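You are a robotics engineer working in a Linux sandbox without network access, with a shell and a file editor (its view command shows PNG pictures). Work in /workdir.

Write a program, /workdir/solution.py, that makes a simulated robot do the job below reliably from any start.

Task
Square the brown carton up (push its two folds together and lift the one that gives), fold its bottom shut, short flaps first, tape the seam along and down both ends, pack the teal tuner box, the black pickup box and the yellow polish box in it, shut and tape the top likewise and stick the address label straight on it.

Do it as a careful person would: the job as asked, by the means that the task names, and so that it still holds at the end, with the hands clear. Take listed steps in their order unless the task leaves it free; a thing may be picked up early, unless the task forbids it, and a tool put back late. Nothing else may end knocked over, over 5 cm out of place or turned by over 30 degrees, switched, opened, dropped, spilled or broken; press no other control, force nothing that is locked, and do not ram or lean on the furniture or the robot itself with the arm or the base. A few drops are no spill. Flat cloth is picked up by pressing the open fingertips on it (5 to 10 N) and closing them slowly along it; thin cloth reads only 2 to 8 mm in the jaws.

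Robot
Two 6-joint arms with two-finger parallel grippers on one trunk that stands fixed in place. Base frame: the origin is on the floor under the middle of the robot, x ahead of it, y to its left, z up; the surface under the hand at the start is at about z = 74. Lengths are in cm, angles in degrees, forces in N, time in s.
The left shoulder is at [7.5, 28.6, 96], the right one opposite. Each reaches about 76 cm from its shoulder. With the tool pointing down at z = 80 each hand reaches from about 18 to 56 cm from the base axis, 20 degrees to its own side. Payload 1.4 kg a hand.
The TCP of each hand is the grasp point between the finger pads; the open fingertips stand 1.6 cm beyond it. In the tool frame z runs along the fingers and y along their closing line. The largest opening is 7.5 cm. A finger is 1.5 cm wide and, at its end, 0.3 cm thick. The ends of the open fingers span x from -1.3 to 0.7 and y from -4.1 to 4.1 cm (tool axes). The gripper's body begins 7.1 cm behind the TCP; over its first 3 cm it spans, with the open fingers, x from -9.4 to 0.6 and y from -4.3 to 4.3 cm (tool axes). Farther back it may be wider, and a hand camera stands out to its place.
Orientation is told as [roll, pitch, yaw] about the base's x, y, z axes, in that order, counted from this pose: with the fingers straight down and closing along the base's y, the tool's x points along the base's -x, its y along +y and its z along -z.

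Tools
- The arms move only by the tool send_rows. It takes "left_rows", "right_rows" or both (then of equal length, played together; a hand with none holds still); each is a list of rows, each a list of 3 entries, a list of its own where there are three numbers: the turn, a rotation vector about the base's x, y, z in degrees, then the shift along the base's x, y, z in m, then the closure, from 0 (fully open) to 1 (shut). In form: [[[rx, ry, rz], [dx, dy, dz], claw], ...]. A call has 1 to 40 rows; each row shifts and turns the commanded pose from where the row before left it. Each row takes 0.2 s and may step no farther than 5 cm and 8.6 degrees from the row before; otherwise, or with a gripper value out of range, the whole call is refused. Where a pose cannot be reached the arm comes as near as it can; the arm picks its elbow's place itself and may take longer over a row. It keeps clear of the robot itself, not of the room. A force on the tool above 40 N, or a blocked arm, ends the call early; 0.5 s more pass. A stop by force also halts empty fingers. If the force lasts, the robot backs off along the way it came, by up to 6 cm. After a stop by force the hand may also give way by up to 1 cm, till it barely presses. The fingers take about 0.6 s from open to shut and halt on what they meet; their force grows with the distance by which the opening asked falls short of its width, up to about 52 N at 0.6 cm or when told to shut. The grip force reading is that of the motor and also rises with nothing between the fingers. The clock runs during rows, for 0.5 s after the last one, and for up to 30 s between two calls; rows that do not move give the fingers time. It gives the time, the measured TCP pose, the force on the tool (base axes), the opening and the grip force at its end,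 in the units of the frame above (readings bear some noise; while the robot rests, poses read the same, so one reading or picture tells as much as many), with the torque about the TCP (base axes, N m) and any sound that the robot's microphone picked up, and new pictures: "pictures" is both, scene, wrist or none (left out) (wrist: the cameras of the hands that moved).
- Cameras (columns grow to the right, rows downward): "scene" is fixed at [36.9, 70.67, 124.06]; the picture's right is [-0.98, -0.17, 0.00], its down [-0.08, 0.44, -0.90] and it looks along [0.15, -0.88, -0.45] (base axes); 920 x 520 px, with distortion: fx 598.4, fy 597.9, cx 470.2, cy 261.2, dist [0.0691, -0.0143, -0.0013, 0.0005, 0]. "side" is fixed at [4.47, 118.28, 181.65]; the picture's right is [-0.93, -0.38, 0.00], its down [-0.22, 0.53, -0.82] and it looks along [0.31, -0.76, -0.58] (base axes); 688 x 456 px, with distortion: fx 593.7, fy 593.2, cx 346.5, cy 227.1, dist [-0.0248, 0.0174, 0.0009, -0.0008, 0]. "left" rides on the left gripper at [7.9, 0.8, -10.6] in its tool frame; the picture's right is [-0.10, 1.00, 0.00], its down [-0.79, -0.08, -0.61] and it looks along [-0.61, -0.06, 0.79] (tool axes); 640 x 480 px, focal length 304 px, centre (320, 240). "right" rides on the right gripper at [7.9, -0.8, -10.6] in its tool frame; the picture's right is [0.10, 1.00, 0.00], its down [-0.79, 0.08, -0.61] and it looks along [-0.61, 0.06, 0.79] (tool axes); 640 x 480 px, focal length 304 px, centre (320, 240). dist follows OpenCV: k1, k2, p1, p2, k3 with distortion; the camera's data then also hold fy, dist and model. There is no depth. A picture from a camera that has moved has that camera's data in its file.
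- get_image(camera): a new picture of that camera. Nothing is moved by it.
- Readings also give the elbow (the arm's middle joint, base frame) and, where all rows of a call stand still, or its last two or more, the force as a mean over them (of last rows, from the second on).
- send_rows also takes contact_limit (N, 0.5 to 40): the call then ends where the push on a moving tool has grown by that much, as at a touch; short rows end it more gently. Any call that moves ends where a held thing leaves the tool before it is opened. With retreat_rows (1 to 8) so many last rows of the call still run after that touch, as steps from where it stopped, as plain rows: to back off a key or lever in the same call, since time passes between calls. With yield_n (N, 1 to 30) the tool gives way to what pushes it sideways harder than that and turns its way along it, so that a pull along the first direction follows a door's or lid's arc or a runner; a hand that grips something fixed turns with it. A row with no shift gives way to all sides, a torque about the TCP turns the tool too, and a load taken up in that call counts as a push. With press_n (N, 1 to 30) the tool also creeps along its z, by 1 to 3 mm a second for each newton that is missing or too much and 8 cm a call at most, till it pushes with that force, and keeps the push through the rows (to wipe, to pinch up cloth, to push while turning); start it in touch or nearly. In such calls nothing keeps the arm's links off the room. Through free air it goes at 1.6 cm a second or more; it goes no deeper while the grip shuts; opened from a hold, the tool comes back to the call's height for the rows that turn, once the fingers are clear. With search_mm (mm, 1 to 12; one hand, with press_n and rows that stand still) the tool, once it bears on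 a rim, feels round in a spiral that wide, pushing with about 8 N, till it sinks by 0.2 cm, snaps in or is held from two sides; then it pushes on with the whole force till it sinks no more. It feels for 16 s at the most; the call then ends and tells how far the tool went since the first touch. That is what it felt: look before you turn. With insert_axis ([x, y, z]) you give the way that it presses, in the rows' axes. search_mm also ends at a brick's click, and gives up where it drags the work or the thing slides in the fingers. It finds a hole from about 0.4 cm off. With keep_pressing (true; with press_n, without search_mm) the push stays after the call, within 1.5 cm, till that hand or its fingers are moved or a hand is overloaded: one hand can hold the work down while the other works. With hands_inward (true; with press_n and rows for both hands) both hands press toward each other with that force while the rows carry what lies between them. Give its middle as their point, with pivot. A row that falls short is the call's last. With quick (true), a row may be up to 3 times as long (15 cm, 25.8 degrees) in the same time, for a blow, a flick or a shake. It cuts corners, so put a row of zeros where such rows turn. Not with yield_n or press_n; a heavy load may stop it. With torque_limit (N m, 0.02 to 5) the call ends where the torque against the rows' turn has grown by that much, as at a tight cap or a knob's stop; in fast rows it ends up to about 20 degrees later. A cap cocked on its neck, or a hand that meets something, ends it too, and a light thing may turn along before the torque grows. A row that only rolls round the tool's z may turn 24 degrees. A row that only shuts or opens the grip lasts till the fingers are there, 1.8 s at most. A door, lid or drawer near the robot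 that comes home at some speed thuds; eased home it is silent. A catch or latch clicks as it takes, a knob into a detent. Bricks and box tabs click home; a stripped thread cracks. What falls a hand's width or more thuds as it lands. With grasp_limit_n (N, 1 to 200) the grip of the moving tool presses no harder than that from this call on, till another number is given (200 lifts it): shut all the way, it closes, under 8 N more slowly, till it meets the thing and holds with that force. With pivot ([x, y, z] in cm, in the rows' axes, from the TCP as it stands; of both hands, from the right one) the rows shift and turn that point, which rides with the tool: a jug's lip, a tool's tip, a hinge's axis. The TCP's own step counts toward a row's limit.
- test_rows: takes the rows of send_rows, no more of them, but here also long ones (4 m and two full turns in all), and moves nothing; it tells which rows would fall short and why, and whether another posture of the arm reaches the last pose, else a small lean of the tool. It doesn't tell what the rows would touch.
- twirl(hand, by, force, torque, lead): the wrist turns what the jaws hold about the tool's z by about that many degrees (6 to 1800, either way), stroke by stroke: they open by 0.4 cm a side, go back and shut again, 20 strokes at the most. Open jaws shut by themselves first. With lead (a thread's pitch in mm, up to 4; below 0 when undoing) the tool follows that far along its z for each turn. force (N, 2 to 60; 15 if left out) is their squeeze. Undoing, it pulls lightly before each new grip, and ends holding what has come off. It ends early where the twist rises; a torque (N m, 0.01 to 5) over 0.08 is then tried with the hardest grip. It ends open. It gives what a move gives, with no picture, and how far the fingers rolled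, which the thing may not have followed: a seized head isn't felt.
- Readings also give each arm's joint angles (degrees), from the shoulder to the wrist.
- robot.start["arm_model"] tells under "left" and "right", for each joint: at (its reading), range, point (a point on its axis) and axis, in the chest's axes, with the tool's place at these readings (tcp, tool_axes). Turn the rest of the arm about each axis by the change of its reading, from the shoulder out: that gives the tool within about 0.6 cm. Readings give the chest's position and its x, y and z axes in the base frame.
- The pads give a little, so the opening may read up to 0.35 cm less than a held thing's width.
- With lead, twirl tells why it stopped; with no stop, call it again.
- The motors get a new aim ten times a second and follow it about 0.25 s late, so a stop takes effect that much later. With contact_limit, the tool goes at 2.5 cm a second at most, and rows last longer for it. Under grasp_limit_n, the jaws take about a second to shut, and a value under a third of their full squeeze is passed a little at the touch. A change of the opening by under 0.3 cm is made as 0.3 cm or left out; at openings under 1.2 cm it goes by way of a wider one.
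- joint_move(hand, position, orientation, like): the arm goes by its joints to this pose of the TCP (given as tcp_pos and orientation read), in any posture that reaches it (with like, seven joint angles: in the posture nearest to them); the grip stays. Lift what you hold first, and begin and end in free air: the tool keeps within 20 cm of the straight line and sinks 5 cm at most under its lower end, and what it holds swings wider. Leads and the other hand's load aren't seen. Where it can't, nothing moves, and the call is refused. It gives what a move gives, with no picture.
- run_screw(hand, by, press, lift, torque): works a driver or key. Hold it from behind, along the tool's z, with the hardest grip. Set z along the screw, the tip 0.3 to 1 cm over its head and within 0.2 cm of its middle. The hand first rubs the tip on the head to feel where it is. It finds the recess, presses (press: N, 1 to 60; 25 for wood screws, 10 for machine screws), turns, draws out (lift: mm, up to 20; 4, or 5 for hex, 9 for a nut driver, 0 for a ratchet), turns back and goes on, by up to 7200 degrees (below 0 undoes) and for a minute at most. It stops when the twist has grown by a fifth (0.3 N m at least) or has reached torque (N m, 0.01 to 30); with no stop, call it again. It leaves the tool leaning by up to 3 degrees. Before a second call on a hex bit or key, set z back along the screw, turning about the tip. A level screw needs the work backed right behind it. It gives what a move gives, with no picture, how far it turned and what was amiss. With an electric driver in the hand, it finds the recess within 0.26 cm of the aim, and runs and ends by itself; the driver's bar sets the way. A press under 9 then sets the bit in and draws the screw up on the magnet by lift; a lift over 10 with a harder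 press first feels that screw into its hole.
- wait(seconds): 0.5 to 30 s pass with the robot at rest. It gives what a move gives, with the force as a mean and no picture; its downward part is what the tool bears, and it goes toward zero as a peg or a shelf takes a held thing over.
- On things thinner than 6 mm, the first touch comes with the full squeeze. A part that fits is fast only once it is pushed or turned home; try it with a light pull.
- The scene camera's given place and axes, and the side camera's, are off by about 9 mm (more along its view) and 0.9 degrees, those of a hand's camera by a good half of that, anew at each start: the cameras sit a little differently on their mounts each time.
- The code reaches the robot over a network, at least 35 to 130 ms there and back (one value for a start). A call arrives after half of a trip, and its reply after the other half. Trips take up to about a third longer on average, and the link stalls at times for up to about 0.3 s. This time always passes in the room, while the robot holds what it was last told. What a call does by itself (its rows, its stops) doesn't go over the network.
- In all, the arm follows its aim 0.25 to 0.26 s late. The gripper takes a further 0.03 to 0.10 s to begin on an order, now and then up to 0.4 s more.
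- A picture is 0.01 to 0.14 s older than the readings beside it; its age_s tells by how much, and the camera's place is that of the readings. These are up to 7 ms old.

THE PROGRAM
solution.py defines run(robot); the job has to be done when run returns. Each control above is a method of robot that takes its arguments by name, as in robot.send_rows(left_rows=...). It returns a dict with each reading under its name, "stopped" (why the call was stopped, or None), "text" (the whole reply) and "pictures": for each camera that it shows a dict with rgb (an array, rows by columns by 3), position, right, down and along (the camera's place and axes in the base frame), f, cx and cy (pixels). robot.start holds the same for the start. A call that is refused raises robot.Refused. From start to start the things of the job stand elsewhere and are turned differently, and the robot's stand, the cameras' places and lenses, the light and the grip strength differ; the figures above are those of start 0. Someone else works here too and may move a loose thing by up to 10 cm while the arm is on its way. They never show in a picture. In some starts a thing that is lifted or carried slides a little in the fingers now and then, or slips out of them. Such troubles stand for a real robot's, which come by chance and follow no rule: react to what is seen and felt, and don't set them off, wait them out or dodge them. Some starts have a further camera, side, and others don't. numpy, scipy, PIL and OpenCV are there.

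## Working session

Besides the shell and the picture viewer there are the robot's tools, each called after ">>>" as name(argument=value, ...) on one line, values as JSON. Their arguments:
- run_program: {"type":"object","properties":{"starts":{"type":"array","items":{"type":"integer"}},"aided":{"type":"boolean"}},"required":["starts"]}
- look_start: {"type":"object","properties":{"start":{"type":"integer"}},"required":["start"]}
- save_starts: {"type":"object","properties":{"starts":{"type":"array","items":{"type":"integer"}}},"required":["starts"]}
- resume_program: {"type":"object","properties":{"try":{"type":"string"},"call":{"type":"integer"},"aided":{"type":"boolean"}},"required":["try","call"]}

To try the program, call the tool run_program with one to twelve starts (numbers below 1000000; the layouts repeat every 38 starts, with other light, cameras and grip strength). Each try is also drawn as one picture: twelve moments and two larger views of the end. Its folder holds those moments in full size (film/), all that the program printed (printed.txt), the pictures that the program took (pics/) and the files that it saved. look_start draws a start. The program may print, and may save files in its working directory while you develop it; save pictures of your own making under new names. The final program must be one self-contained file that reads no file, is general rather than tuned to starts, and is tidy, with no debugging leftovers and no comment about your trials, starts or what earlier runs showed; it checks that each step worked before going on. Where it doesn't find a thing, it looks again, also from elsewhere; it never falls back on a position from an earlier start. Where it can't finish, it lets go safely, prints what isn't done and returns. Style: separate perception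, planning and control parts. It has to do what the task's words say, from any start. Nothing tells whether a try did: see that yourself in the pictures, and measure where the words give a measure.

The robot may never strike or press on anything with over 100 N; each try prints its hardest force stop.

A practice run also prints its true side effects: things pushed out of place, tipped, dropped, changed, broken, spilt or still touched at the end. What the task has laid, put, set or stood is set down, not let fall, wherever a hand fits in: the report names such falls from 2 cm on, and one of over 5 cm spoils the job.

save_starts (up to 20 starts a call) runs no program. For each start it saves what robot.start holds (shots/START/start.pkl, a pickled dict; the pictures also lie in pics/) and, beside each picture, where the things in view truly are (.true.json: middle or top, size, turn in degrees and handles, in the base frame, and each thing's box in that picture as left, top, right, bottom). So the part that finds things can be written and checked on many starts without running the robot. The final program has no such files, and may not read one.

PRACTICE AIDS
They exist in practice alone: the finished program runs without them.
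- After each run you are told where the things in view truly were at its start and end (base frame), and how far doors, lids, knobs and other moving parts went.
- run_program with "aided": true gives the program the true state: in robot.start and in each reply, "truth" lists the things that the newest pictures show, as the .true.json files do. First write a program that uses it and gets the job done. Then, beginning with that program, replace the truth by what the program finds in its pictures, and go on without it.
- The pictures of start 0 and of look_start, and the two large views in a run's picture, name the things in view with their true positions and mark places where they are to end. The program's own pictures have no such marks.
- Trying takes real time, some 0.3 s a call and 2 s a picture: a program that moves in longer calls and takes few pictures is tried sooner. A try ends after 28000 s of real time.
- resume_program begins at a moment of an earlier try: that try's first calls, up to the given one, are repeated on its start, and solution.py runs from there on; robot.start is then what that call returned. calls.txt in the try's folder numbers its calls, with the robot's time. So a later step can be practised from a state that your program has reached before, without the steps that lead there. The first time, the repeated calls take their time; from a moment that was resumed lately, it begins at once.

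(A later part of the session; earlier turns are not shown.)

```bash
cd /workdir && cat src/b_body.py src/d_things.py && cat dev.py | head -120
```

```text
# ---------------------------------------------------------------- the robot's shape

FINGER_PROFILE = vec((-6.6, -5.0, -3.5, -2.1, -0.8, 0.4, 1.6), (-9.5, -7.6, -5.6, -4.3, -3.0, -2.1, -1.3),
                     (2.4, 2.2, 1.6, 1.1, 0.63, 0.45, 0.25))
FINGER_SECTIONS = [(z, *(np.interp(z, FINGER_PROFILE[0], row) for row in FINGER_PROFILE[1:])) for z in np.linspace(1.6, -6.6, 12)]
FINGER_OUTLINE = np.array([(x, side * depth, z, side / 2) for z, low, thick in FINGER_SECTIONS
                           for x in np.linspace(low, 0.7, int(2.6 - low / 4)) for depth in (0.0, thick) for side in (-1, 1)])
HOUSING = np.array(
    [(x, y, z) for x in np.linspace(-9.4, 0.6, 9) for y in np.linspace(-4.3, 4.3, 8) for z in (-7.1, -8.6, -10.1)
     if abs(y) > 4 or abs(x + 4.4) > 4]
    + [(-4.4 + 3 * math.cos(a), 3 * math.sin(a), z) for a in np.arange(8) * math.pi / 4 for z in (-12.5, -15, -17.5, -20)]
    + [(x, y, z) for x, z in ((9.6, -11.0), (8.3, -9.5), (8.3, -12.6), (6.8, -11.0)) for y in (-1.8, -0.6, 0.6, 1.8)]
    + [(x, 0.0, -11.0) for x in (1.8, 3.0, 4.2, 5.4)])
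HAND_BULK = np.array([(-6.5, 0, -8.6, 4.6), (-2.0, 0, -8.6, 4.6), (-4.4, 0, -14, 3.5), (8.3, 0, -11, 2.3), (4, 0, -11, 2)])
FOREARM_BULK = np.array([(0, y, 0, 5.0) for y in (-3.8, 0, 3.8)] + [(-6, y, 2.5, 3.4) for y in (-1.5, 1.5)]
                        + [(-6, 0, z, 3.5) for z in (6, 9, 12, 15, 18, 21)])
WRIST_BULK = np.array([(0, 0, 0, 4.2), (-3, 0, 4, 3.6), (0, 0, WRIST_LINK, 3.3), (-4, 0, WRIST_LINK, 3.5), (-7, 0, WRIST_LINK, 3.6)])
FULL_GAP = 7.5
FINGERTIP = vec(-0.3, 0.0, 1.6)
FINGER_TAPER = np.maximum(1.0, 6.0 / (1.601 - FINGER_OUTLINE[:, 2]))


class Block:
    """An oriented box: the pose of its middle and its size."""

    def __init__(self, pose, size):
        self.pose = pose
        self.size = np.array(size, float)

    def on(self, pose):
        return type(self)(pose @ self.pose, self.size)

    def corners(self):
        return self.pose(np.array(list(itertools.product((-0.5, 0.5), repeat=3))) * self.size)

    def distances(self, points):
        """Signed distances of points."""
        d = np.abs((points - self.pose.p) @ self.pose.R) - self.size / 2
        return np.sqrt((np.maximum(d, 0) ** 2).sum(axis=-1)) + np.minimum(d.max(axis=-1), 0)

    def crossed(self, points, eye):
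        """Whether the block lies between points and an eye."""
        start, half = (points - self.pose.p) @ self.pose.R, np.maximum(self.size / 2 - 0.03, 0.005)
        way = (eye - self.pose.p) @ self.pose.R - start + 1e-9
        near, far = (-np.sign(way) * half - start) / way, (np.sign(way) * half - start) / way
        return np.maximum(near.max(axis=1), 0) < np.minimum(far.min(axis=1), 1)


class Drum(Block):
    """The cylinder that stands in a block."""

    def distances(self, points):
        local = (points - self.pose.p) @ self.pose.R
        out, up = np.hypot(local[..., 0], local[..., 1]) - self.size[0] / 2, np.abs(local[..., 2]) - self.size[2] / 2
        return np.hypot(np.maximum(out, 0), np.maximum(up, 0)) + np.minimum(np.maximum(out, up), 0)


CARRIAGE = Block(Pose((-4.3, 0, -8.15)), (10.2, 10.6, 3.7))


def placed(balls, pose):
    return np.column_stack([pose(balls[:, :3]), balls[:, 3]])


class Posture:
    """An arm at given joint angles: its outline, and balls that fill it."""

    def __init__(self, hand, q, gap, load=None):
        self.hand, self.q = hand, q
        shoulder, elbow, wrist, centre, self.tool = arm_points(hand, q)
        forearm = Pose(elbow, turn(Z, -SIDE[hand] * q[0]) @ turn(Y, q[1] + q[2]))
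        link = Pose(wrist, forearm.R @ turn(Y, q[3]))
        links = np.vstack([placed(FOREARM_BULK, forearm), placed(WRIST_BULK, link)])
        fingers = FINGER_OUTLINE[:, :3] + np.outer(FINGER_OUTLINE[:, 3], Y * gap)
        points = self.tool(np.vstack([fingers, HOUSING]))
        load = np.zeros((0, 4)) if load is None else load
        hand_balls, load = placed(HAND_BULK, self.tool), placed(load, self.tool)
        self.upper_arm = np.array([(*(shoulder + (elbow - shoulder) * t), 4.0) for t in np.linspace(-0.2, 0.9, 9)])
        self.outline = np.vstack([np.column_stack([points, np.zeros(len(points))]), links, load])
        self.front = np.vstack([np.column_stack([points[:len(fingers)], np.full(len(fingers), 0.1)]), hand_balls, load])
        self.bulk = np.vstack([self.front, links, self.upper_arm])


class Sweep:
    """The space that an arm fills in several postures."""

    def __init__(self, postures):
        self.bulk = np.vstack([posture.bulk for posture in postures])


def ball_gap(some, others):
    return float((cdist(some[:, :3], others[:, :3]) - some[:, None, 3] - others[None, :, 3]).min())


# ---------------------------------------------------------------- the things' shapes

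CARTON, GUN, LABEL = "brown carton", "tape gun", "address label"
CARD = 0.34
FLAP = 8.1
WALL_HALF = vec(11.17, 8.17)
HINGE_HEIGHT = (4.7, 5.1)
SHUT_HEIGHT = HINGE_HEIGHT[1] + CARD / 2
OPEN_HEIGHT = HINGE_HEIGHT[1] + FLAP
UPRIGHT, SHORT_BENT, FAR_BENT, HALF_SHUT, SHUT = FLAP_STATES = (0, 0), (48, 0), (85, (0, 40)), (85, 42), (90, 90)
LEFT_FOLD, CREASE, RIGHT_FOLD = -11.0, 11.0, 27.0
FLAT_CARTON = Block(Pose(((LEFT_FOLD + RIGHT_FOLD) / 2, 0, 0.6)), (RIGHT_FOLD - LEFT_FOLD, 2 * OPEN_HEIGHT, 1.2))


class Carton:
    """The opened carton. Its frame lies in the middle of the walls, x along the seam and z toward the upper end.
    With shear, the long wall on the side of y is ahead of the other."""

    def __init__(self, pose, shear=0.0, below=OPEN_HEIGHT):
        self.pose, self.shear, self.below = pose, shear, below

    @property
    def ground(self):
        return self.pose @ Pose(-Z * self.below)

    def faced(self):
        """The same standing carton, its frame turned so that x leads away from the robot and to the left."""
        return Carton(self.pose @ Pose(R=turn(Z, 180 * (abs(wrap(self.pose.yaw - 75)) > 90))), self.shear, self.below)

    def wall(self, axis, side):
        """Frame in the middle of a wall, y upward and z out of it. Axis 0 has the short walls."""
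        skew = turn(Z, -self.shear)
        middle, out = (X * side * WALL_HALF[0], skew @ X * side) if axis == 0 else (skew @ Y * side * WALL_HALF[1], Y * side)
        return self.pose @ Pose(middle, np.column_stack([np.cross(Z, out), Z, out]))

    def flap(self, axis, side, angle):
        """Frame on an upper flap's hinge, y along the flap and z out of its outer face."""
        return self.wall(axis, side) @ Pose(Y * HINGE_HEIGHT[axis], turn(X, -angle))

    def flap_block(self, axis, side, angle):
        return Block(self.flap(axis, side, angle) @ Pose((0, FLAP / 2, 0)), (2 * WALL_HALF[1 - axis] - 2 * CARD, FLAP, CARD))

    def wall_block(self, axis, side):
        """A wall, with its lower flap while that is open."""
        low = min(self.below, HINGE_HEIGHT[axis] + FLAP)
        return Block(self.wall(axis, side) @ Pose(Y * (HINGE_HEIGHT[axis] - low) / 2), (2 * WALL_HALF[1 - axis], HINGE_HEIGHT[axis] + low, CARD))

    def blocks(self, short=0.0, long=0.0):
        """Walls and upper flaps, these folded in by the given angles (one for both, or one for each side)."""
        return [block for axis, angles in enumerate((short, long)) for side, angle in zip((1, -1), np.broadcast_to(angles, 2))
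                for block in (self.wall_block(axis, side), self.flap_block(axis, side, angle))]

    def hull(self, above=OPEN_HEIGHT):
        size = 2 * WALL_HALF + CARD + (2 * WALL_HALF[1] * abs(math.sin(math.radians(self.shear))), 0)
        return Block(self.pose @ Pose((0, 0, (above - self.below) / 2)), (*size, above + self.below))


def flap_height(angle):
    """How high over the carton's middle a long flap reaches."""
    return SHUT_HEIGHT + FLAP * max(0, math.cos(math.radians(angle)))


def standing(frame, below, shear=0.0):
    """The carton as it stands on a level frame."""
    return Carton(frame @ Pose(Z * below), shear, below)


def lying(frame, shear=0.0):
    """The carton as it lies on its front wall, its middle over a level frame. Its bottom is the upper end."""
    return Carton(frame @ Pose(Z * (WALL_HALF[1] * math.cos(math.radians(shear)) + CARD / 2), turn(X, 90)), shear)


ROLL = vec(3.7, 0.9, 0.0)
ROLLER = vec(14.15, -5.05, 0.0)
ROLLER_RADIUS = 1.2
GUN_WIDTH = 5.8
GUN_WEIGHT = 3.0
GUN_MIDDLE = vec(0.5, -1.0, 0.0)
HANDLE_Y = -1.7
GUN_BALLS = np.array([(*(ROLL + turn(Z, a) @ X * 3.3 + Z * z), 2.1) for a in range(0, 360, 45) for z in (-1, 1)]
                     + [(x, HANDLE_Y, 0, 1.7) for x in (-14, -11.5, -9, -6.5, -4)]
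                     + [(x, y, z, 1.3) for x, y in ((14.15, -5.05), (12.7, -2.8), (10.5, -4)) for z in (-1.6, 1.6)])
GUN_BLOCKS = [Drum(Pose(ROLL - Z * 0.2), (10.8, 10.8, 5.4)), Block(Pose((11.8, -3.6, -0.2)), (7.2, 5.4, 5.4)),
              Block(Pose((2, -2.5, -2.4)), (12, 5, 1)), Block(Pose((-8.7, HANDLE_Y, 0)), (13, 2.1, 3.0))]

BOXES = {"teal tuner box": vec(11.0, 5.5, 4.0), "black pickup box": vec(11.5, 5.0, 3.5), "yellow polish box": vec(8.5, 4.0, 3.5)}
LABEL_SIZE = vec(11.4, 7.6, 0.02)
LABEL_HEIGHT = 7.5
FEEDER = Block(Pose((2.8, 0, -3.8)), (10.8, 11.6, 7.4))
LEAFLET = Block(Pose(R=turn(Y, 30)) @ Pose((0.2, 0, 15.4)), (0.4, 42, 30))
# offline helpers
import json, pickle, glob, os, sys
for _f in ('a_kin','b_body','c_calib','c_view','d_things','e_fit','e_things','f_plan','f2_asquare','f2_flaps','f2_gun','f2_clamp','f2_boxes','g_ctl','g_eyes'): exec(open(f'/workdir/src/{_f}.py').read())
np.set_printoptions(precision=2, suppress=True, linewidth=200)
def load(path):
    d=json.load(open(path[:-4]+'.json')); d['rgb']=cv2.imread(path)[:,:,::-1].copy(); return d
def campose(d):
    M=np.array([d['right'],d['down'],d['along']],float).T
    return Pose(d['position'],Rotation.from_matrix(M).as_matrix())
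def proj(d,pts,P=None):
    P=P or campose(d); c=P.inv()(np.asarray(pts,float))
    return np.stack([d['f']*c[...,0]/c[...,2]+d['cx'],d['f']*c[...,1]/c[...,2]+d['cy']],-1)
def truth(i):
    th={}
    for f in glob.glob(f'/workdir/shots/{i}/pics/*.true.json'):
        for t in json.load(open(f))['things']: th[t['name']]=t
    return th
def draw(im,uv,col=(255,0,0),closed=True):
    cv2.polylines(im,[np.round(np.asarray(uv)*16).astype(np.int32)],closed,col,1,cv2.LINE_AA,4)
def save(im,name='/workdir/pics/m.png'): cv2.imwrite(name,im[:,:,::-1])
def grid(ims,cols,w=None):
    if w: ims=[cv2.resize(i,(w,int(i.shape[0]*w/i.shape[1])),interpolation=cv2.INTER_AREA) for i in ims]
    h=max(i.shape[0] for i in ims); ww=max(i.shape[1] for i in ims); rows=(len(ims)+cols-1)//cols
    M=np.zeros((rows*h,cols*ww,3),np.uint8)
    for k,i in enumerate(ims): M[(k//cols)*h:(k//cols)*h+i.shape[0],(k%cols)*ww:(k%cols)*ww+i.shape[1]]=i
    return M
CAL35 = {"left": [1.13, 0.67, -0.4, -1.34, -0.39, 0.25, -0.31, -0.08, -0.2, 0.37, 0.11, 0.01, -0.06, -0.95], "right": [-0.48, 0.64, 0.02, 1.0, 1.12, -4.56, 0.05, 0.21, 0.12, 0.08, 0.16, -0.14, -0.4, -1.23]}
def replies(run):
    f=open(f'/workdir/runs/{run}/replies.pkl','rb'); out=[]
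    while True:
        try: out.append(pickle.load(f))
        except EOFError: return out
def projd(d,pts):
    c=campose(d).inv()(np.asarray(pts,float))
    return cv2.projectPoints(c,np.zeros(3),np.zeros(3),np.array([[d['f'],0,d['cx']],[0,d.get('fy',d['f']),d['cy']],[0,0,1]]),np.array(d.get('dist',[0]*5),float))[0][:,0]
def why(room, hand, aim, other=None, load=None, touched=(), ignore=(), lim=2):
    if joint_margin(hand, aim.pose) < -50: return 'far'
    p = aim.posture(hand, load); pts, rad = p.outline[:, :3], p.outline[:, 3]
    g = {f'{n}'[:6]+str(k): (b.distances(pts) - rad) for n, bs in list(room.blocks.items()) + [('t',touched)] if n not in ignore for k, b in enumerate(bs)}
    g = {n: (round(float(d.min()), 1), int(d.argmin())) for n, d in g.items() if d.min() < lim}
    if joint_margin(hand, aim.pose)<5*lim: g['q']=p.q.round().astype(int).tolist()
    if ball_gap(p.front, p.upper_arm) - 1.5<lim: g['own']=round(ball_gap(p.front, p.upper_arm) - 1.5, 1)
    if other and ball_gap(p.bulk, other.bulk)<lim: g['other']=round(ball_gap(p.bulk, other.bulk), 1)
    return g
def true_carton(T):
    c = T["brown carton"]; w = [t for n, t in T.items() if n.endswith("wall")]
    w = T.get("brown carton left wall") or w[0]
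    ey = -unit(w["axis"]); ang = 180 - w["now"] if "back" in w["name"] else w["now"]
    ex = turn(Z, c["yaw"]) @ X; ex = unit(ex - ey * (ex @ ey)); ez = np.cross(ex, ey); a = math.radians(ang)
    return Pose(np.array(c["centre"]) + ez * (0.17 + 8 * math.sin(a)) + ex * 8 * math.cos(a), np.column_stack([ex, -ez, ey]))
def tool_of(r, h): return ArmModel(h, CAL35[h]).tool(np.delete(np.array(r[h + "_joint angles"], float), 2))
STARTS69=(1,3,8,12,14,21,23,28,29,33,34,37)
def survey(run):
    data,T=pickle.load(open(f'/workdir/runs/{run}/survey.pkl','rb')); fs=sorted(glob.glob(f'/workdir/runs/{run}/pics/*.png'))
    fs=[f for f in fs if not os.path.basename(f).startswith('000') and f.endswith(('left.png','right.png'))][:len(data)]
    return [View(h,dict(rgb=cv2.imread(f)[:,:,::-1],f=ff,cx=c[0]+.5,cy=c[1]+.5),q,7.5,ArmModel(h),(),31) for (h,q,ff,c),f in zip(data,fs)],T

def calibrated(s,run='069'):
    V,T=survey(f'{run}_start{s}'); e,poses,pts=pickle.load(open(f'/workdir/runs/{run}_start{s}/cal.pkl','rb'))
    for v,(p,R) in zip(V,poses): v.pose=Pose(p,R); v.mask(ArmModel(v.hand,e[v.hand]))
    return V,T,{h:ArmModel(h,e[h]) for h in e},pts

def overlay(v,shape,pose,zoom=None,size=400,screens=()):
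    r,sp=shape.shown(v,pose,screens); P=v.project(pose(shape.rims[r])); ok=v.sees(pose(shape.rims[r]))
    Q=P[ok] if ok.sum()>3 else P; c=np.clip((Q.min(0)+Q.max(0))/2,0,(640,480)); half=min(320,(Q.max(0)-Q.min(0)).max()/2+12); k=size/2/half
    im=np.where(v.free[...,None]>0,v.rgb,v.rgb//2+np.uint8([0,0,90]))
    im=cv2.warpAffine(im,np.array([[k,0,size/2-k*c[0]],[0,k,size/2-k*c[1]]]),(size,size),flags=cv2.INTER_CUBIC)
    for p in (P-c)*k+size/2: cv2.circle(im,tuple(np.rint(np.clip(p,-999,9999)*4).astype(int).tolist()),4,(0,255,0),-1,cv2.LINE_AA,2)
    return im

def ortho(V,P,xr,yr,res=0.1,stat=np.nanmedian):
    xs,ys=np.meshgrid(np.arange(*xr,res),np.arange(yr[1],yr[0],-res)); G=P(np.stack([xs,ys,xs*0],-1)); st=[]
    for v in V:
        uv=v.project(G).astype(np.float32); ok=cv2.remap(v.free,uv[...,0],uv[...,1],0)>0; im=cv2.remap(v.rgb,uv[...,0],uv[...,1],1).astype(np.float32); im[~ok]=np.nan; st.append(im)
    import warnings; warnings.simplefilter('ignore')
    return np.nan_to_num(stat(st,0)).astype(np.uint8)
def gridl(im,xr,yr,res,step=2):
    for x in range(int(np.ceil(xr[0]/step))*step,int(xr[1]),step):
        u=int((x-xr[0])/res); im[:6,u]=255; cv2.putText(im,str(x),(u-6,18),0,.35,(255,255,255))
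    for y in range(int(np.ceil(yr[0]/step))*step,int(yr[1]),step):
        u=int((yr[1]-y)/res)-1; im[u,:6]=255; cv2.putText(im,str(y),(8,u+3),0,.35,(255,255,255))
    return im
def layout(i):
    """true poses of a layout; table and leaflet from a survey where there is one"""
    T=truth(i)
    for run in sorted(glob.glob(f'/workdir/runs/*_start{i}/survey.pkl')): T={**pickle.load(open(run,'rb'))[1],**T}
    worlds=[pickle.load(open(p,'rb')) for p in sorted(glob.glob(f'/workdir/runs/*_start{i}/world.pkl'))[:1]]
    for F,t in worlds: T={**t,**T}
    f=lambda n,z,dy=0: Pose((*T[n]['centre'][:2],TABLE_Z+z),turn(Z,T[n]['yaw']+dy)) if n in T else None
    W={CARTON:f('brown carton',0),GUN:f('red tape gun',2.9),LABEL:f('address label',7.5,90),**{n:f(n,BOXES[n][2]/2) for n in BOXES}}
    p=f'/workdir/runs/069_start{i}/found.pkl'
    for F in [pickle.load(open(p,'rb'))] if os.path.exists(p) else [w[0] for w in worlds]: W['leaflet']=Pose(*F['leaflet']); W['table']=F['table']
    return W

def room_of(W):
    room=Room()
    for n in THINGS: room.put(n,W[n])
    e=W.get('table',(W[GUN].p[0]-20,W[GUN].p[1]-77)); room.bound(Block(Pose((e[0]+50,e[1]+100,54)),(100,200,40)),W.get('leaflet',Pose((e[0]+41,e[1]+49,74))),W[GUN]); return room
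FULL=[i for i in range(38) if all(layout(i)[n] is not None for n in THINGS)]
def state(run, step):
    G={}; exec(open('/workdir/src/x_dev.py').read().split('def _data')[0].replace('open("log.txt", "w")','None'), globals())
    return unplain(pickle.load(open(f'/workdir/runs/{run}/{step}.pkl','rb')))
def tools(run, step, n):
    M=state(run,step)['arms']['models']; r=[x for x in replies(run) if x[0]==n][0][1]
    return {h:M[h].tool(np.delete(np.array(r[h+'_joint angles'],float),2)) for h in SIDE}, r

def shots(run):
    f=open(f'/workdir/runs/{run}/shots.pkl','rb'); out=[]
    files=[p for p in sorted(glob.glob(f'/workdir/runs/{run}/pics/*.png')) if p.endswith(('left.png','right.png')) and not os.path.basename(p).startswith('000')]
    while True:
        try: out.append(pickle.load(f))
        except EOFError: return list(zip(out[::-1], files[::-1]))[::-1]
def view_of(d, p):
    return View(d['hand'], dict(rgb=cv2.imread(p)[:,:,::-1], f=d['f'], cx=d['centre'][0]+.5, cy=d['centre'][1]+.5), d['readings'], d['gap'], ArmModel(d['hand'], d['errors']), d['balls'])
```

```bash
cd /workdir && cat src/x_dev.py && cat exp/e44.py exp/e41.py exp/all.py && cat lg.sh && grep -n -A12 MISHAP runs/078_start14/log.txt | cut -c1-260 | head -50
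```

```text
# ---- development helpers (not part of the final program)
import time, pickle, os, sys, traceback
np.set_printoptions(precision=1, suppress=True, linewidth=200)
_LOG = open("log.txt", "w")
def log(*a):
    print(*[round(float(x), 2) if isinstance(x, (float, np.floating)) else x for x in a], file=_LOG, flush=True)
_KINDS = {c.__name__: c for c in (Pose, Block, Drum, Aim, ArmModel, Carton)}
def plain(o):
    if type(o).__name__ in _KINDS: return {"__k": type(o).__name__, **{k: plain(v) for k, v in vars(o).items()}}
    if isinstance(o, dict): return {k: plain(v) for k, v in o.items()}
    if isinstance(o, (list, tuple)): return type(o)(plain(v) for v in o)
    return o
def unplain(o):
    if isinstance(o, dict) and "__k" in o:
        r = object.__new__(_KINDS[o["__k"]]); vars(r).update({k: unplain(v) for k, v in o.items() if k != "__k"}); return r
    if isinstance(o, dict): return {k: unplain(v) for k, v in o.items()}
    if isinstance(o, (list, tuple)): return type(o)(unplain(v) for v in o)
    return o
def _data(o): return {k: plain(v) for k, v in vars(o).items() if k not in ("robot", "room", "arms", "eyes", "reply", "random", "views") and not isinstance(v, Skill) and not callable(v) or isinstance(v, Pose)}
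def _parts(job): return dict(job=job, arms=job.arms, room=job.room, eyes=job.eyes, **{k: v for k, v in vars(job).items() if isinstance(v, Skill)})
class Spy:
    def __init__(s, robot):
        s.robot, s.start, s.Refused, s.n, s.truth, s.arms, s.wall, s.offset = robot, robot.start, robot.Refused, 0, {}, None, None, np.zeros(3)
        s.take(robot.start); s.dump = open("replies.pkl", "wb"); s.shots = open("shots.pkl", "wb"); s.pics = 0
    def take(s, r):
        for t in r.get("truth", []) or []:
            s.truth[t["name"]] = dict(t, n=s.n)
            if t["name"].endswith("wall"): s.axis = np.array(t["axis"]); s.wall = round(180 - t["now"], 1) if "back" in t["name"] else t["now"]
    def get_image(s, **k):
        r = s.robot.get_image(**k); s.n += 1; s.take(r); return r
    def wait(s, **k):
        s.n += 1; return s.robot.wait(**k)
    def send_rows(s, **k):
        r = s.robot.send_rows(**k); s.n += 1; s.take(r)
        pickle.dump((s.n, {a: b for a, b in r.items() if a != "pictures"}, dict(s.truth)), s.dump); s.dump.flush()
        line = f"#{s.n} t{r['t']:.0f}"
        for h in SIDE:
            if h + "_rows" in k:
                P = s.arms.models[h].tool(np.delete(np.array(r[h + "_joint angles"], float), 2))
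                line += f" {h[0]} {P(FINGERTIP)} F{np.linalg.norm(r[h + '_force']):.0f} g{r[h + '_finger_gap']}"
        extra = [l[:160] for l in r["text"].split("\n") if l and not l.startswith(("t:", "left_", "right_", "chest", "left joints", "right joints", "truth", "stops so far"))]
        log(line, "w", s.wall, r["stopped"] or "", *extra)
        return r
    def carton(s):
        c = s.truth["brown carton"]; ey = -unit(s.axis); ex = turn(Z, c["yaw"]) @ X; ex = unit(ex - ey * (ex @ ey)); ez = np.cross(ex, ey)
        w = math.radians(s.wall)
        return Pose(np.array(c["centre"]) + s.offset + ez * (0.17 + 8 * math.sin(w)) + ex * 8 * math.cos(w), np.column_stack([ex, -ez, ey]))
    def state(s, cam="scene"):
        if cam: s.get_image(camera=cam)
        T = s.truth
        if "brown carton" not in T or s.wall is None: return
        K = s.carton(); now = lambda end: [round(T.get(f"brown carton {w} {end} flap", {}).get("now", -99)) for w in ("left", "right", "front", "back")]
        log("   TRUE", K.p, round(K.yaw % 180, 1), "up", round(math.degrees(math.acos(np.clip(K.R[2, 2], -1, 1)))), "wall", s.wall, "B", now("bottom"), "T", now("top"))
def watch(cls, name, after=None, before=None):
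    f = getattr(cls, name)
    def g(self, *a, **k):
        if before: before(self, *a, **k)
        r = f(self, *a, **k)
        if after: after(self, r, *a, **k)
        return r
    setattr(cls, name, g)
def watch_fn(name, after):
    f = globals()[name]
    def g(*a, **k):
        t = time.process_time(); r = f(*a, **k); after(r, time.process_time() - t, *a, **k); return r
    globals()[name] = g
TRUE_NAMES = {CARTON: ("brown carton", 0, 360), GUN: ("red tape gun", 0, 360), LABEL: ("address label", 90, 360), **{n: (n, 0, 180) for n in BOXES}}
def rig(robot, resume=None):
    spy = Spy(robot); job = Job(spy); spy.arms = job.arms
    if resume:
        state = pickle.load(open("/workdir/runs/" + resume + ".pkl", "rb")); spy.n, spy.offset = state["n"], state["offset"]; spy.truth = {**state["truth"], **spy.truth}
        for k, o in _parts(job).items(): vars(o).update(unplain(state.get(k, {})))
    def shot(arms, v, *a, **k):
        pickle.dump(dict(n=spy.n, hand=v.hand, readings=v.readings, gap=v.gap, balls=v.balls, f=v.f, centre=v.centre, errors=arms.models[v.hand].errors,
                         jpg=cv2.imencode(".png", v.rgb)[1] if spy.n < 0 else None, truth=dict(spy.truth), offset=spy.offset), spy.shots); spy.shots.flush()
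    watch(Arms, "look", shot)
    def noted(eyes, r, name, pose):
        tn, dy, per = TRUE_NAMES[name]; t = spy.truth.get(tn)
        if t: log("   note", name, pose.p[:2], round(pose.yaw), "err", (pose.p - t["centre"] - spy.offset)[:2], round(wrap(pose.yaw - t["yaw"] - dy, per), 1))
    watch(Eyes, "note", noted)
    def surveyed(eyes, r):
        d = [eyes.places[n].p - spy.truth[t[0]]["centre"] for n, t in TRUE_NAMES.items() if t[0] in spy.truth]
        if d: spy.offset = np.median(d, axis=0) * (1, 1, 0)
        log("   offset", spy.offset, "table", eyes.table.corners()[0, :2], [np.round(m.errors[:6], 1) for m in eyes.arms.models.values()])
    watch(Eyes, "survey", surveyed)
    watch_fn("find_leaflet", lambda r, t, views, table: pickle.dump((dict(leaflet=(r.p, r.R), table=table.corners()[0, :2]), spy.truth), open("world.pkl", "wb")))
    def fitted(r, t, build, guess, views, *a):
        K = r[0] @ build(r[1]).pose; log("   SEEN", K.p, round(K.yaw % 180, 1), "shear", r[1], r[2].astype(int).ravel(), "agree", r[3], "views", len(views), "cpu", t); spy.state(None)
    watch_fn("fit_carton", fitted)
    def mishap(job):
        e = sys.exc_info()[1]; log("!  MISHAP", e, [f"{f.name}:{f.lineno}" for f in traceback.extract_tb(e.__traceback__)[1:]]); spy.state()
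    watch(Job, "let_go", before=mishap)
    watch(Eyes, "tape", lambda eyes, r: log("   TAPE", np.array(CONTRASTS[-15:]).round(2).tolist()))
    CONTRASTS = []; watch_fn("tape_contrast", lambda r, t, *a: CONTRASTS.append(r))
    watch(Fit, "agreement", lambda fit, r, pose: spy.n > 70 and len(fit.shape.spots) and log("   agree", np.round(np.array(r) * 100)))
    return spy, job
TRIES = 3
def play(spy, job, steps):
    for step in steps.split():
        pickle.dump(dict({k: _data(o) for k, o in _parts(job).items()}, n=spy.n, offset=spy.offset, truth=spy.truth), open(f"{step}.pkl", "wb"))
        log("==", step, "from call", spy.n, "cpu", round(time.process_time()))
        try: job.do(getattr(job, step.rstrip("2")), TRIES)
        except Trouble as e:
            log("!! TROUBLE", e, [f"{f.name}:{f.lineno}" for f in traceback.extract_tb(e.__traceback__)[1:]]); print("trouble in", step, e); spy.state(); return False
        except Exception:
            log(traceback.format_exc()); raise
    pickle.dump(dict({k: _data(o) for k, o in _parts(job).items()}, n=spy.n, offset=spy.offset, truth=spy.truth), open("end.pkl", "wb"))
    log("== end from call", spy.n, "cpu", round(time.process_time())); print("all done"); return True
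def full_carton(T):
    ws=sorted((t for k,t in T.items() if k.endswith('wall')),key=lambda t:-t['n']); w=ws[0]; ang=180-w['now'] if 'back' in w['name'] else w['now']
    a=math.radians(ang); u=vec(math.cos(a),math.sin(a))*16.33
    loc={'back':u,'left':vec(-11.17,0)+u/2,'right':vec(11.17,0)+u/2}[w['name'].split()[2]]
    ez=unit(w['axis']); d=np.array(w['centre'])-T['brown carton']['centre']; d=unit(d-ez*(d@ez))
    ex=turn(ez,-math.degrees(math.atan2(loc[1],loc[0])))@d; R=np.column_stack([ex,np.cross(ez,ex),ez])
    return Pose(np.array(T['brown carton']['centre'])+R@vec(*u/2,0),R),ang
def contact(spy, arms, tag):
    K, ang = full_carton(spy.truth); K = K.shifted(spy.offset); a = math.radians(ang); out = []
    for h in SIDE:
        p = K.inv()(arms.place(h)); s = p[1] / math.sin(a)
        out.append(vec((p[0] - s * math.cos(a)) * -SIDE[h] * math.sin(a) - 11.34 * math.sin(a), s, p[2]))
    log("C", tag, "tilt", round(math.degrees(math.asin(K.R[2, 2])), 1), "roll", round(math.degrees(math.asin(K.R[2, 0])), 1), "wall", round(ang, 1), *out,
        "felt", *[K.R.T @ arms.felt(h) for h in SIDE])
    return K
def run(robot):
    spy, job = rig(robot, "075_start6/stand_up"); arms = job.arms; spy.get_image(camera="scene")
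    for lean0, askew0 in ((38, 0), (46, 0), (28, 0), (38, 18), (38, -18)):
        K, ang = full_carton(spy.truth); K = K.shifted(spy.offset)
        tube = Pose((*K.p[:2], TABLE_Z), turn(Z, K.yaw + 180))
        def options(hand, stations):
            inward = -SIDE[hand] * X
            for side in range(-90, 91, 15):
                axes = turn(Y, -SIDE[hand] * lean0) @ tool_axes(inward, Z) @ turn(X, askew0)
                corner = vec(0.7, 0.25 * np.sign(askew0), 1.6)
                yield 0, [Aim.at(line(-inward * (END_FACE + out)), line.R @ turn(X, side) @ axes, corner, line.R @ inward * force, 0.0) for line, out, force, share in stations]
        try: aims, _ = plan_clamp(job.room, [([level(tube, 4.2, h, 1.5) for h in (8, 10.5)], None)], 1.0, options)
        except Trouble: log("no room", lean0, askew0); continue
        log("FACING", *[np.round(10 * unit(a[3].push) @ a[3].pose.R) for a in aims.values()])
        for hand in SIDE: arms.travel(hand, aims[hand][0])
        for F in (4, 7, 10):
            arms.move({h: aims[h][1] for h in SIDE}, 1.2); arms.settle(*SIDE)
            arms.move({h: [aims[h][2], aims[h][3].changed(push=aims[h][3].push * F)] for h in SIDE}, 0.4); contact(spy, arms, f"F{F} on")
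            arms.move({h: aims[h][4].changed(push=aims[h][4].push * F) for h in SIDE}, 1.0); contact(spy, arms, f"F{F} up")
            arms.move({h: aims[h][3].changed(push=aims[h][3].push * F) for h in SIDE}, 1.0)
            arms.move({h: [aims[h][2], aims[h][1]] for h in SIDE}, 0.7)
        arms.move({h: aims[h][0] for h in SIDE}, 0.7)
ALL = "look_round square_up stand_up fold tape turn_over pack fold2 tape2 label tidy_up"
def hooks(spy, job):
    watch(Squaring, "spread", lambda s, r: (log("   spread", r), spy.state()))
    watch_fn("plan_clamp", lambda r, t, *a: log("   clamp", *[np.round(10 * unit(a[3].push) @ a[3].pose.R) for a in r[0].values()], "->", r[1].pose.p[:2], round(r[1].pose.yaw), "cpu", t))
    watch_fn("plan_shift", lambda r, t, room, c, goal: log("   shift", r[0], c.pose.p[:2], round(c.pose.yaw), "->", r[2].pose.p[:2], round(r[2].pose.yaw), "tool z", r[1]["about"][0].pose.R[:, 2], "cpu", t))
    watch_fn("plan_standing_up", lambda r, t, room, c, goal: log("   rear", r[0], c.pose.p[:2], round(c.pose.yaw + 180), "->", r[2].pose.p[:2], round(r[2].pose.yaw), "tool z", r[1]["about"][0].pose.R[:, 2], "cpu", t))
    watch_fn("plan_swing", lambda r, t, *a: log("   swing", r[1](ROLL)[:2], round(r[1].yaw), "cpu", t))
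    watch_fn("plan_work_place", lambda r, t, *a: log("   bench", r.p[:2], round(r.yaw), "cpu", t))
    for name in ("span", "far_flap", "near_flap", "hold_down"):
        watch(Folding, name, lambda s, r, *a, name=name: (log("   after", name, *[s.arms.miss(h) for h in SIDE]), spy.state()))
    watch(Taping, "stroke", lambda s, r, aims: (log("   stroke miss", s.eyes.carton.pose.R.T @ s.arms.miss("left"), "R", s.eyes.carton.pose.R.T @ s.arms.miss("right")), spy.state()))
    watch(Packing, "put_in", lambda s, r, name, aims: name in spy.truth and log("   in carton", name, s.eyes.carton.pose.inv()(spy.truth[name]["centre"] + spy.offset), spy.truth[name].get("tilt")))
    def label(s, r, *a):
        spy.get_image(camera="scene"); t = spy.truth.get("address label"); K = s.eyes.carton.pose
        if t: log("   label", K.inv()(t["centre"] + spy.offset), wrap(t["yaw"] + 90 - K.yaw, 180), t.get("tilt"))
    for name in ("peel", "lay", "press"): watch(Labelling, name, label)
def run(robot):
    spy, job = rig(robot); hooks(spy, job); play(spy, job, ALL)
#!/bin/bash
# lg.sh RUN START FROM [TO] : part of a log, compact
sed -n "/$3/,/${4:-XXXX}/p" /workdir/runs/$1_start$2/log.txt | sed 's/  */ /g; s/\[ /[/g; s/\. / /g; s/\.\]/]/g' | cut -c1-${W:-150}
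205:!  MISHAP the left arm was stopped ['tape:2571', 'tape:2417', 'g:2657', 'stroke:2408', 'move:1833', 'play:1817']
206-   TRUE [44.1 -1.9 86.9] 35.0 up 179 wall 89.8 B [90, 90, 90, 75] T [0, 0, -4, 16]
207-#195 t387 l [ 32.9 -11.9 108.6] F14 g2.2 w 89.8  left hand out of reach, approached as far as the arm can: row 1 (row 1: the arm would meet the other arm; short by 1.6 cm and 3.0 degrees) the right forearm leant on something, up to 5 N
208-#196 t388 l [ 32.8 -11.9 108.7] F14 g2.2 w 89.8  the right forearm leant on something, up to 5 N
209-#197 t389 l [ 34.9 -10.8 112.6] F2 g4.18 w 90.9  the right forearm leant on something, up to 5 N heard: snap, thud, thud
210-#198 t391 l [ 30.5  -4.7 116. ] F2 g4.18 w 90.9 
211-#199 t392 r [43.7  3.9 93.3] F8 g0.0 w 91.0 
212-#200 t393 r [44.1  4.2 93.6] F7 g1.98 w 90.8 
213-#201 t395 r [43.8  0.5 99.9] F2 g2.01 w 90.1 
214-#202 t399 l [ 33.1  33.6 106.9] F2 g4.18 w 90.1 
215-#203 t402 r [ 30.8 -32.2 102.8] F2 g2.01 w 90.1 
216-#204 t404 l [ 39.9  11.7 109. ] F6 g4.18 w 90.1 
217-#206 t407 r [ 37.7 -14.3 104.6] F4 g2.01 w 90.1 
--
242:!  MISHAP the tape gun is not to be seen ['tape:2568', 'seek:2004']
243-   TRUE [43.6 -2.4 87.1] 35.0 up 180 wall 90.1 B [87, 87, 50, 44] T [0, 1, -1, 7]
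244-#227 t437 l [ 35.7  35.  111.5] F5 g4.18 w 90.1 
245-#228 t438 l [ 35.6  35.  111.5] F3 g6.19 w 90.1 
246-#229 t439 r [ 30.7 -32.4 102.9] F1 g2.01 w 90.1 
247-#230 t440 r [ 30.7 -32.5 102.9] F3 g3.99 w 90.1 
248-#231 t442 r [ 29.7 -32.4 106.8] F4 g3.99 w 90.1 
249-#232 t443 l [ 33.2  33.6 106.9] F3 g6.19 w 90.1 
250-#233 t444 r [ 31.  -32.  102.9] F3 g3.99 w 90.1 
251-#234 t447 l [ 40.1  11.8 108.8] F5 g6.19 w 90.1 
252-#236 t450 r [ 38.  -14.5 104.7] F4 g3.99 w 90.1 
253-   SEEN [43.6 -2.4 87.2] 34.7 shear 0 [87 78 51 45] agree 0.17 views 2 cpu 0.6
254-   TRUE [43.6 -2.4 87.1] 35.0 up 180 wall 90.1 B [87, 87, 50, 44] T [0, 1, -1, 7]
--
277:!  MISHAP the tape gun is not to be seen ['tape:2568', 'seek:2004']
278-   TRUE [43.6 -2.4 87.1] 35.0 up 180 wall 90.1 B [87, 87, 50, 44] T [0, 1, -1, 7]
279-#257 t481 l [ 35.4  35.  111.4] F5 g6.19 w 90.1 
280-#258 t482 l [ 35.4  35.  111.4] F3 g7.49 w 90.1 
281-#259 t483 r [ 30.6 -32.2 103. ] F2 g3.99 w 90.1 
282-#260 t484 r [ 30.6 -32.2 103. ] F2 g6.0 w 90.1 
283-#261 t485 r [ 29.5 -32.2 106.8] F4 g6.0 w 90.1 
284-#262 t487 l [ 33.2  33.4 107. ] F3 g7.49 w 90.1 
285-#263 t488 r [ 30.8 -32.  102.9] F1 g6.0 w 90.1 
286-!! TROUBLE the tape gun is not to be seen ['do:2528', 'tape:2568', 'seek:2004']
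287-   TRUE [43.6 -2.4 87.1] 35.0 up 180 wall 90.1 B [87, 87, 50, 44] T [0, 1, -1, 7]
```

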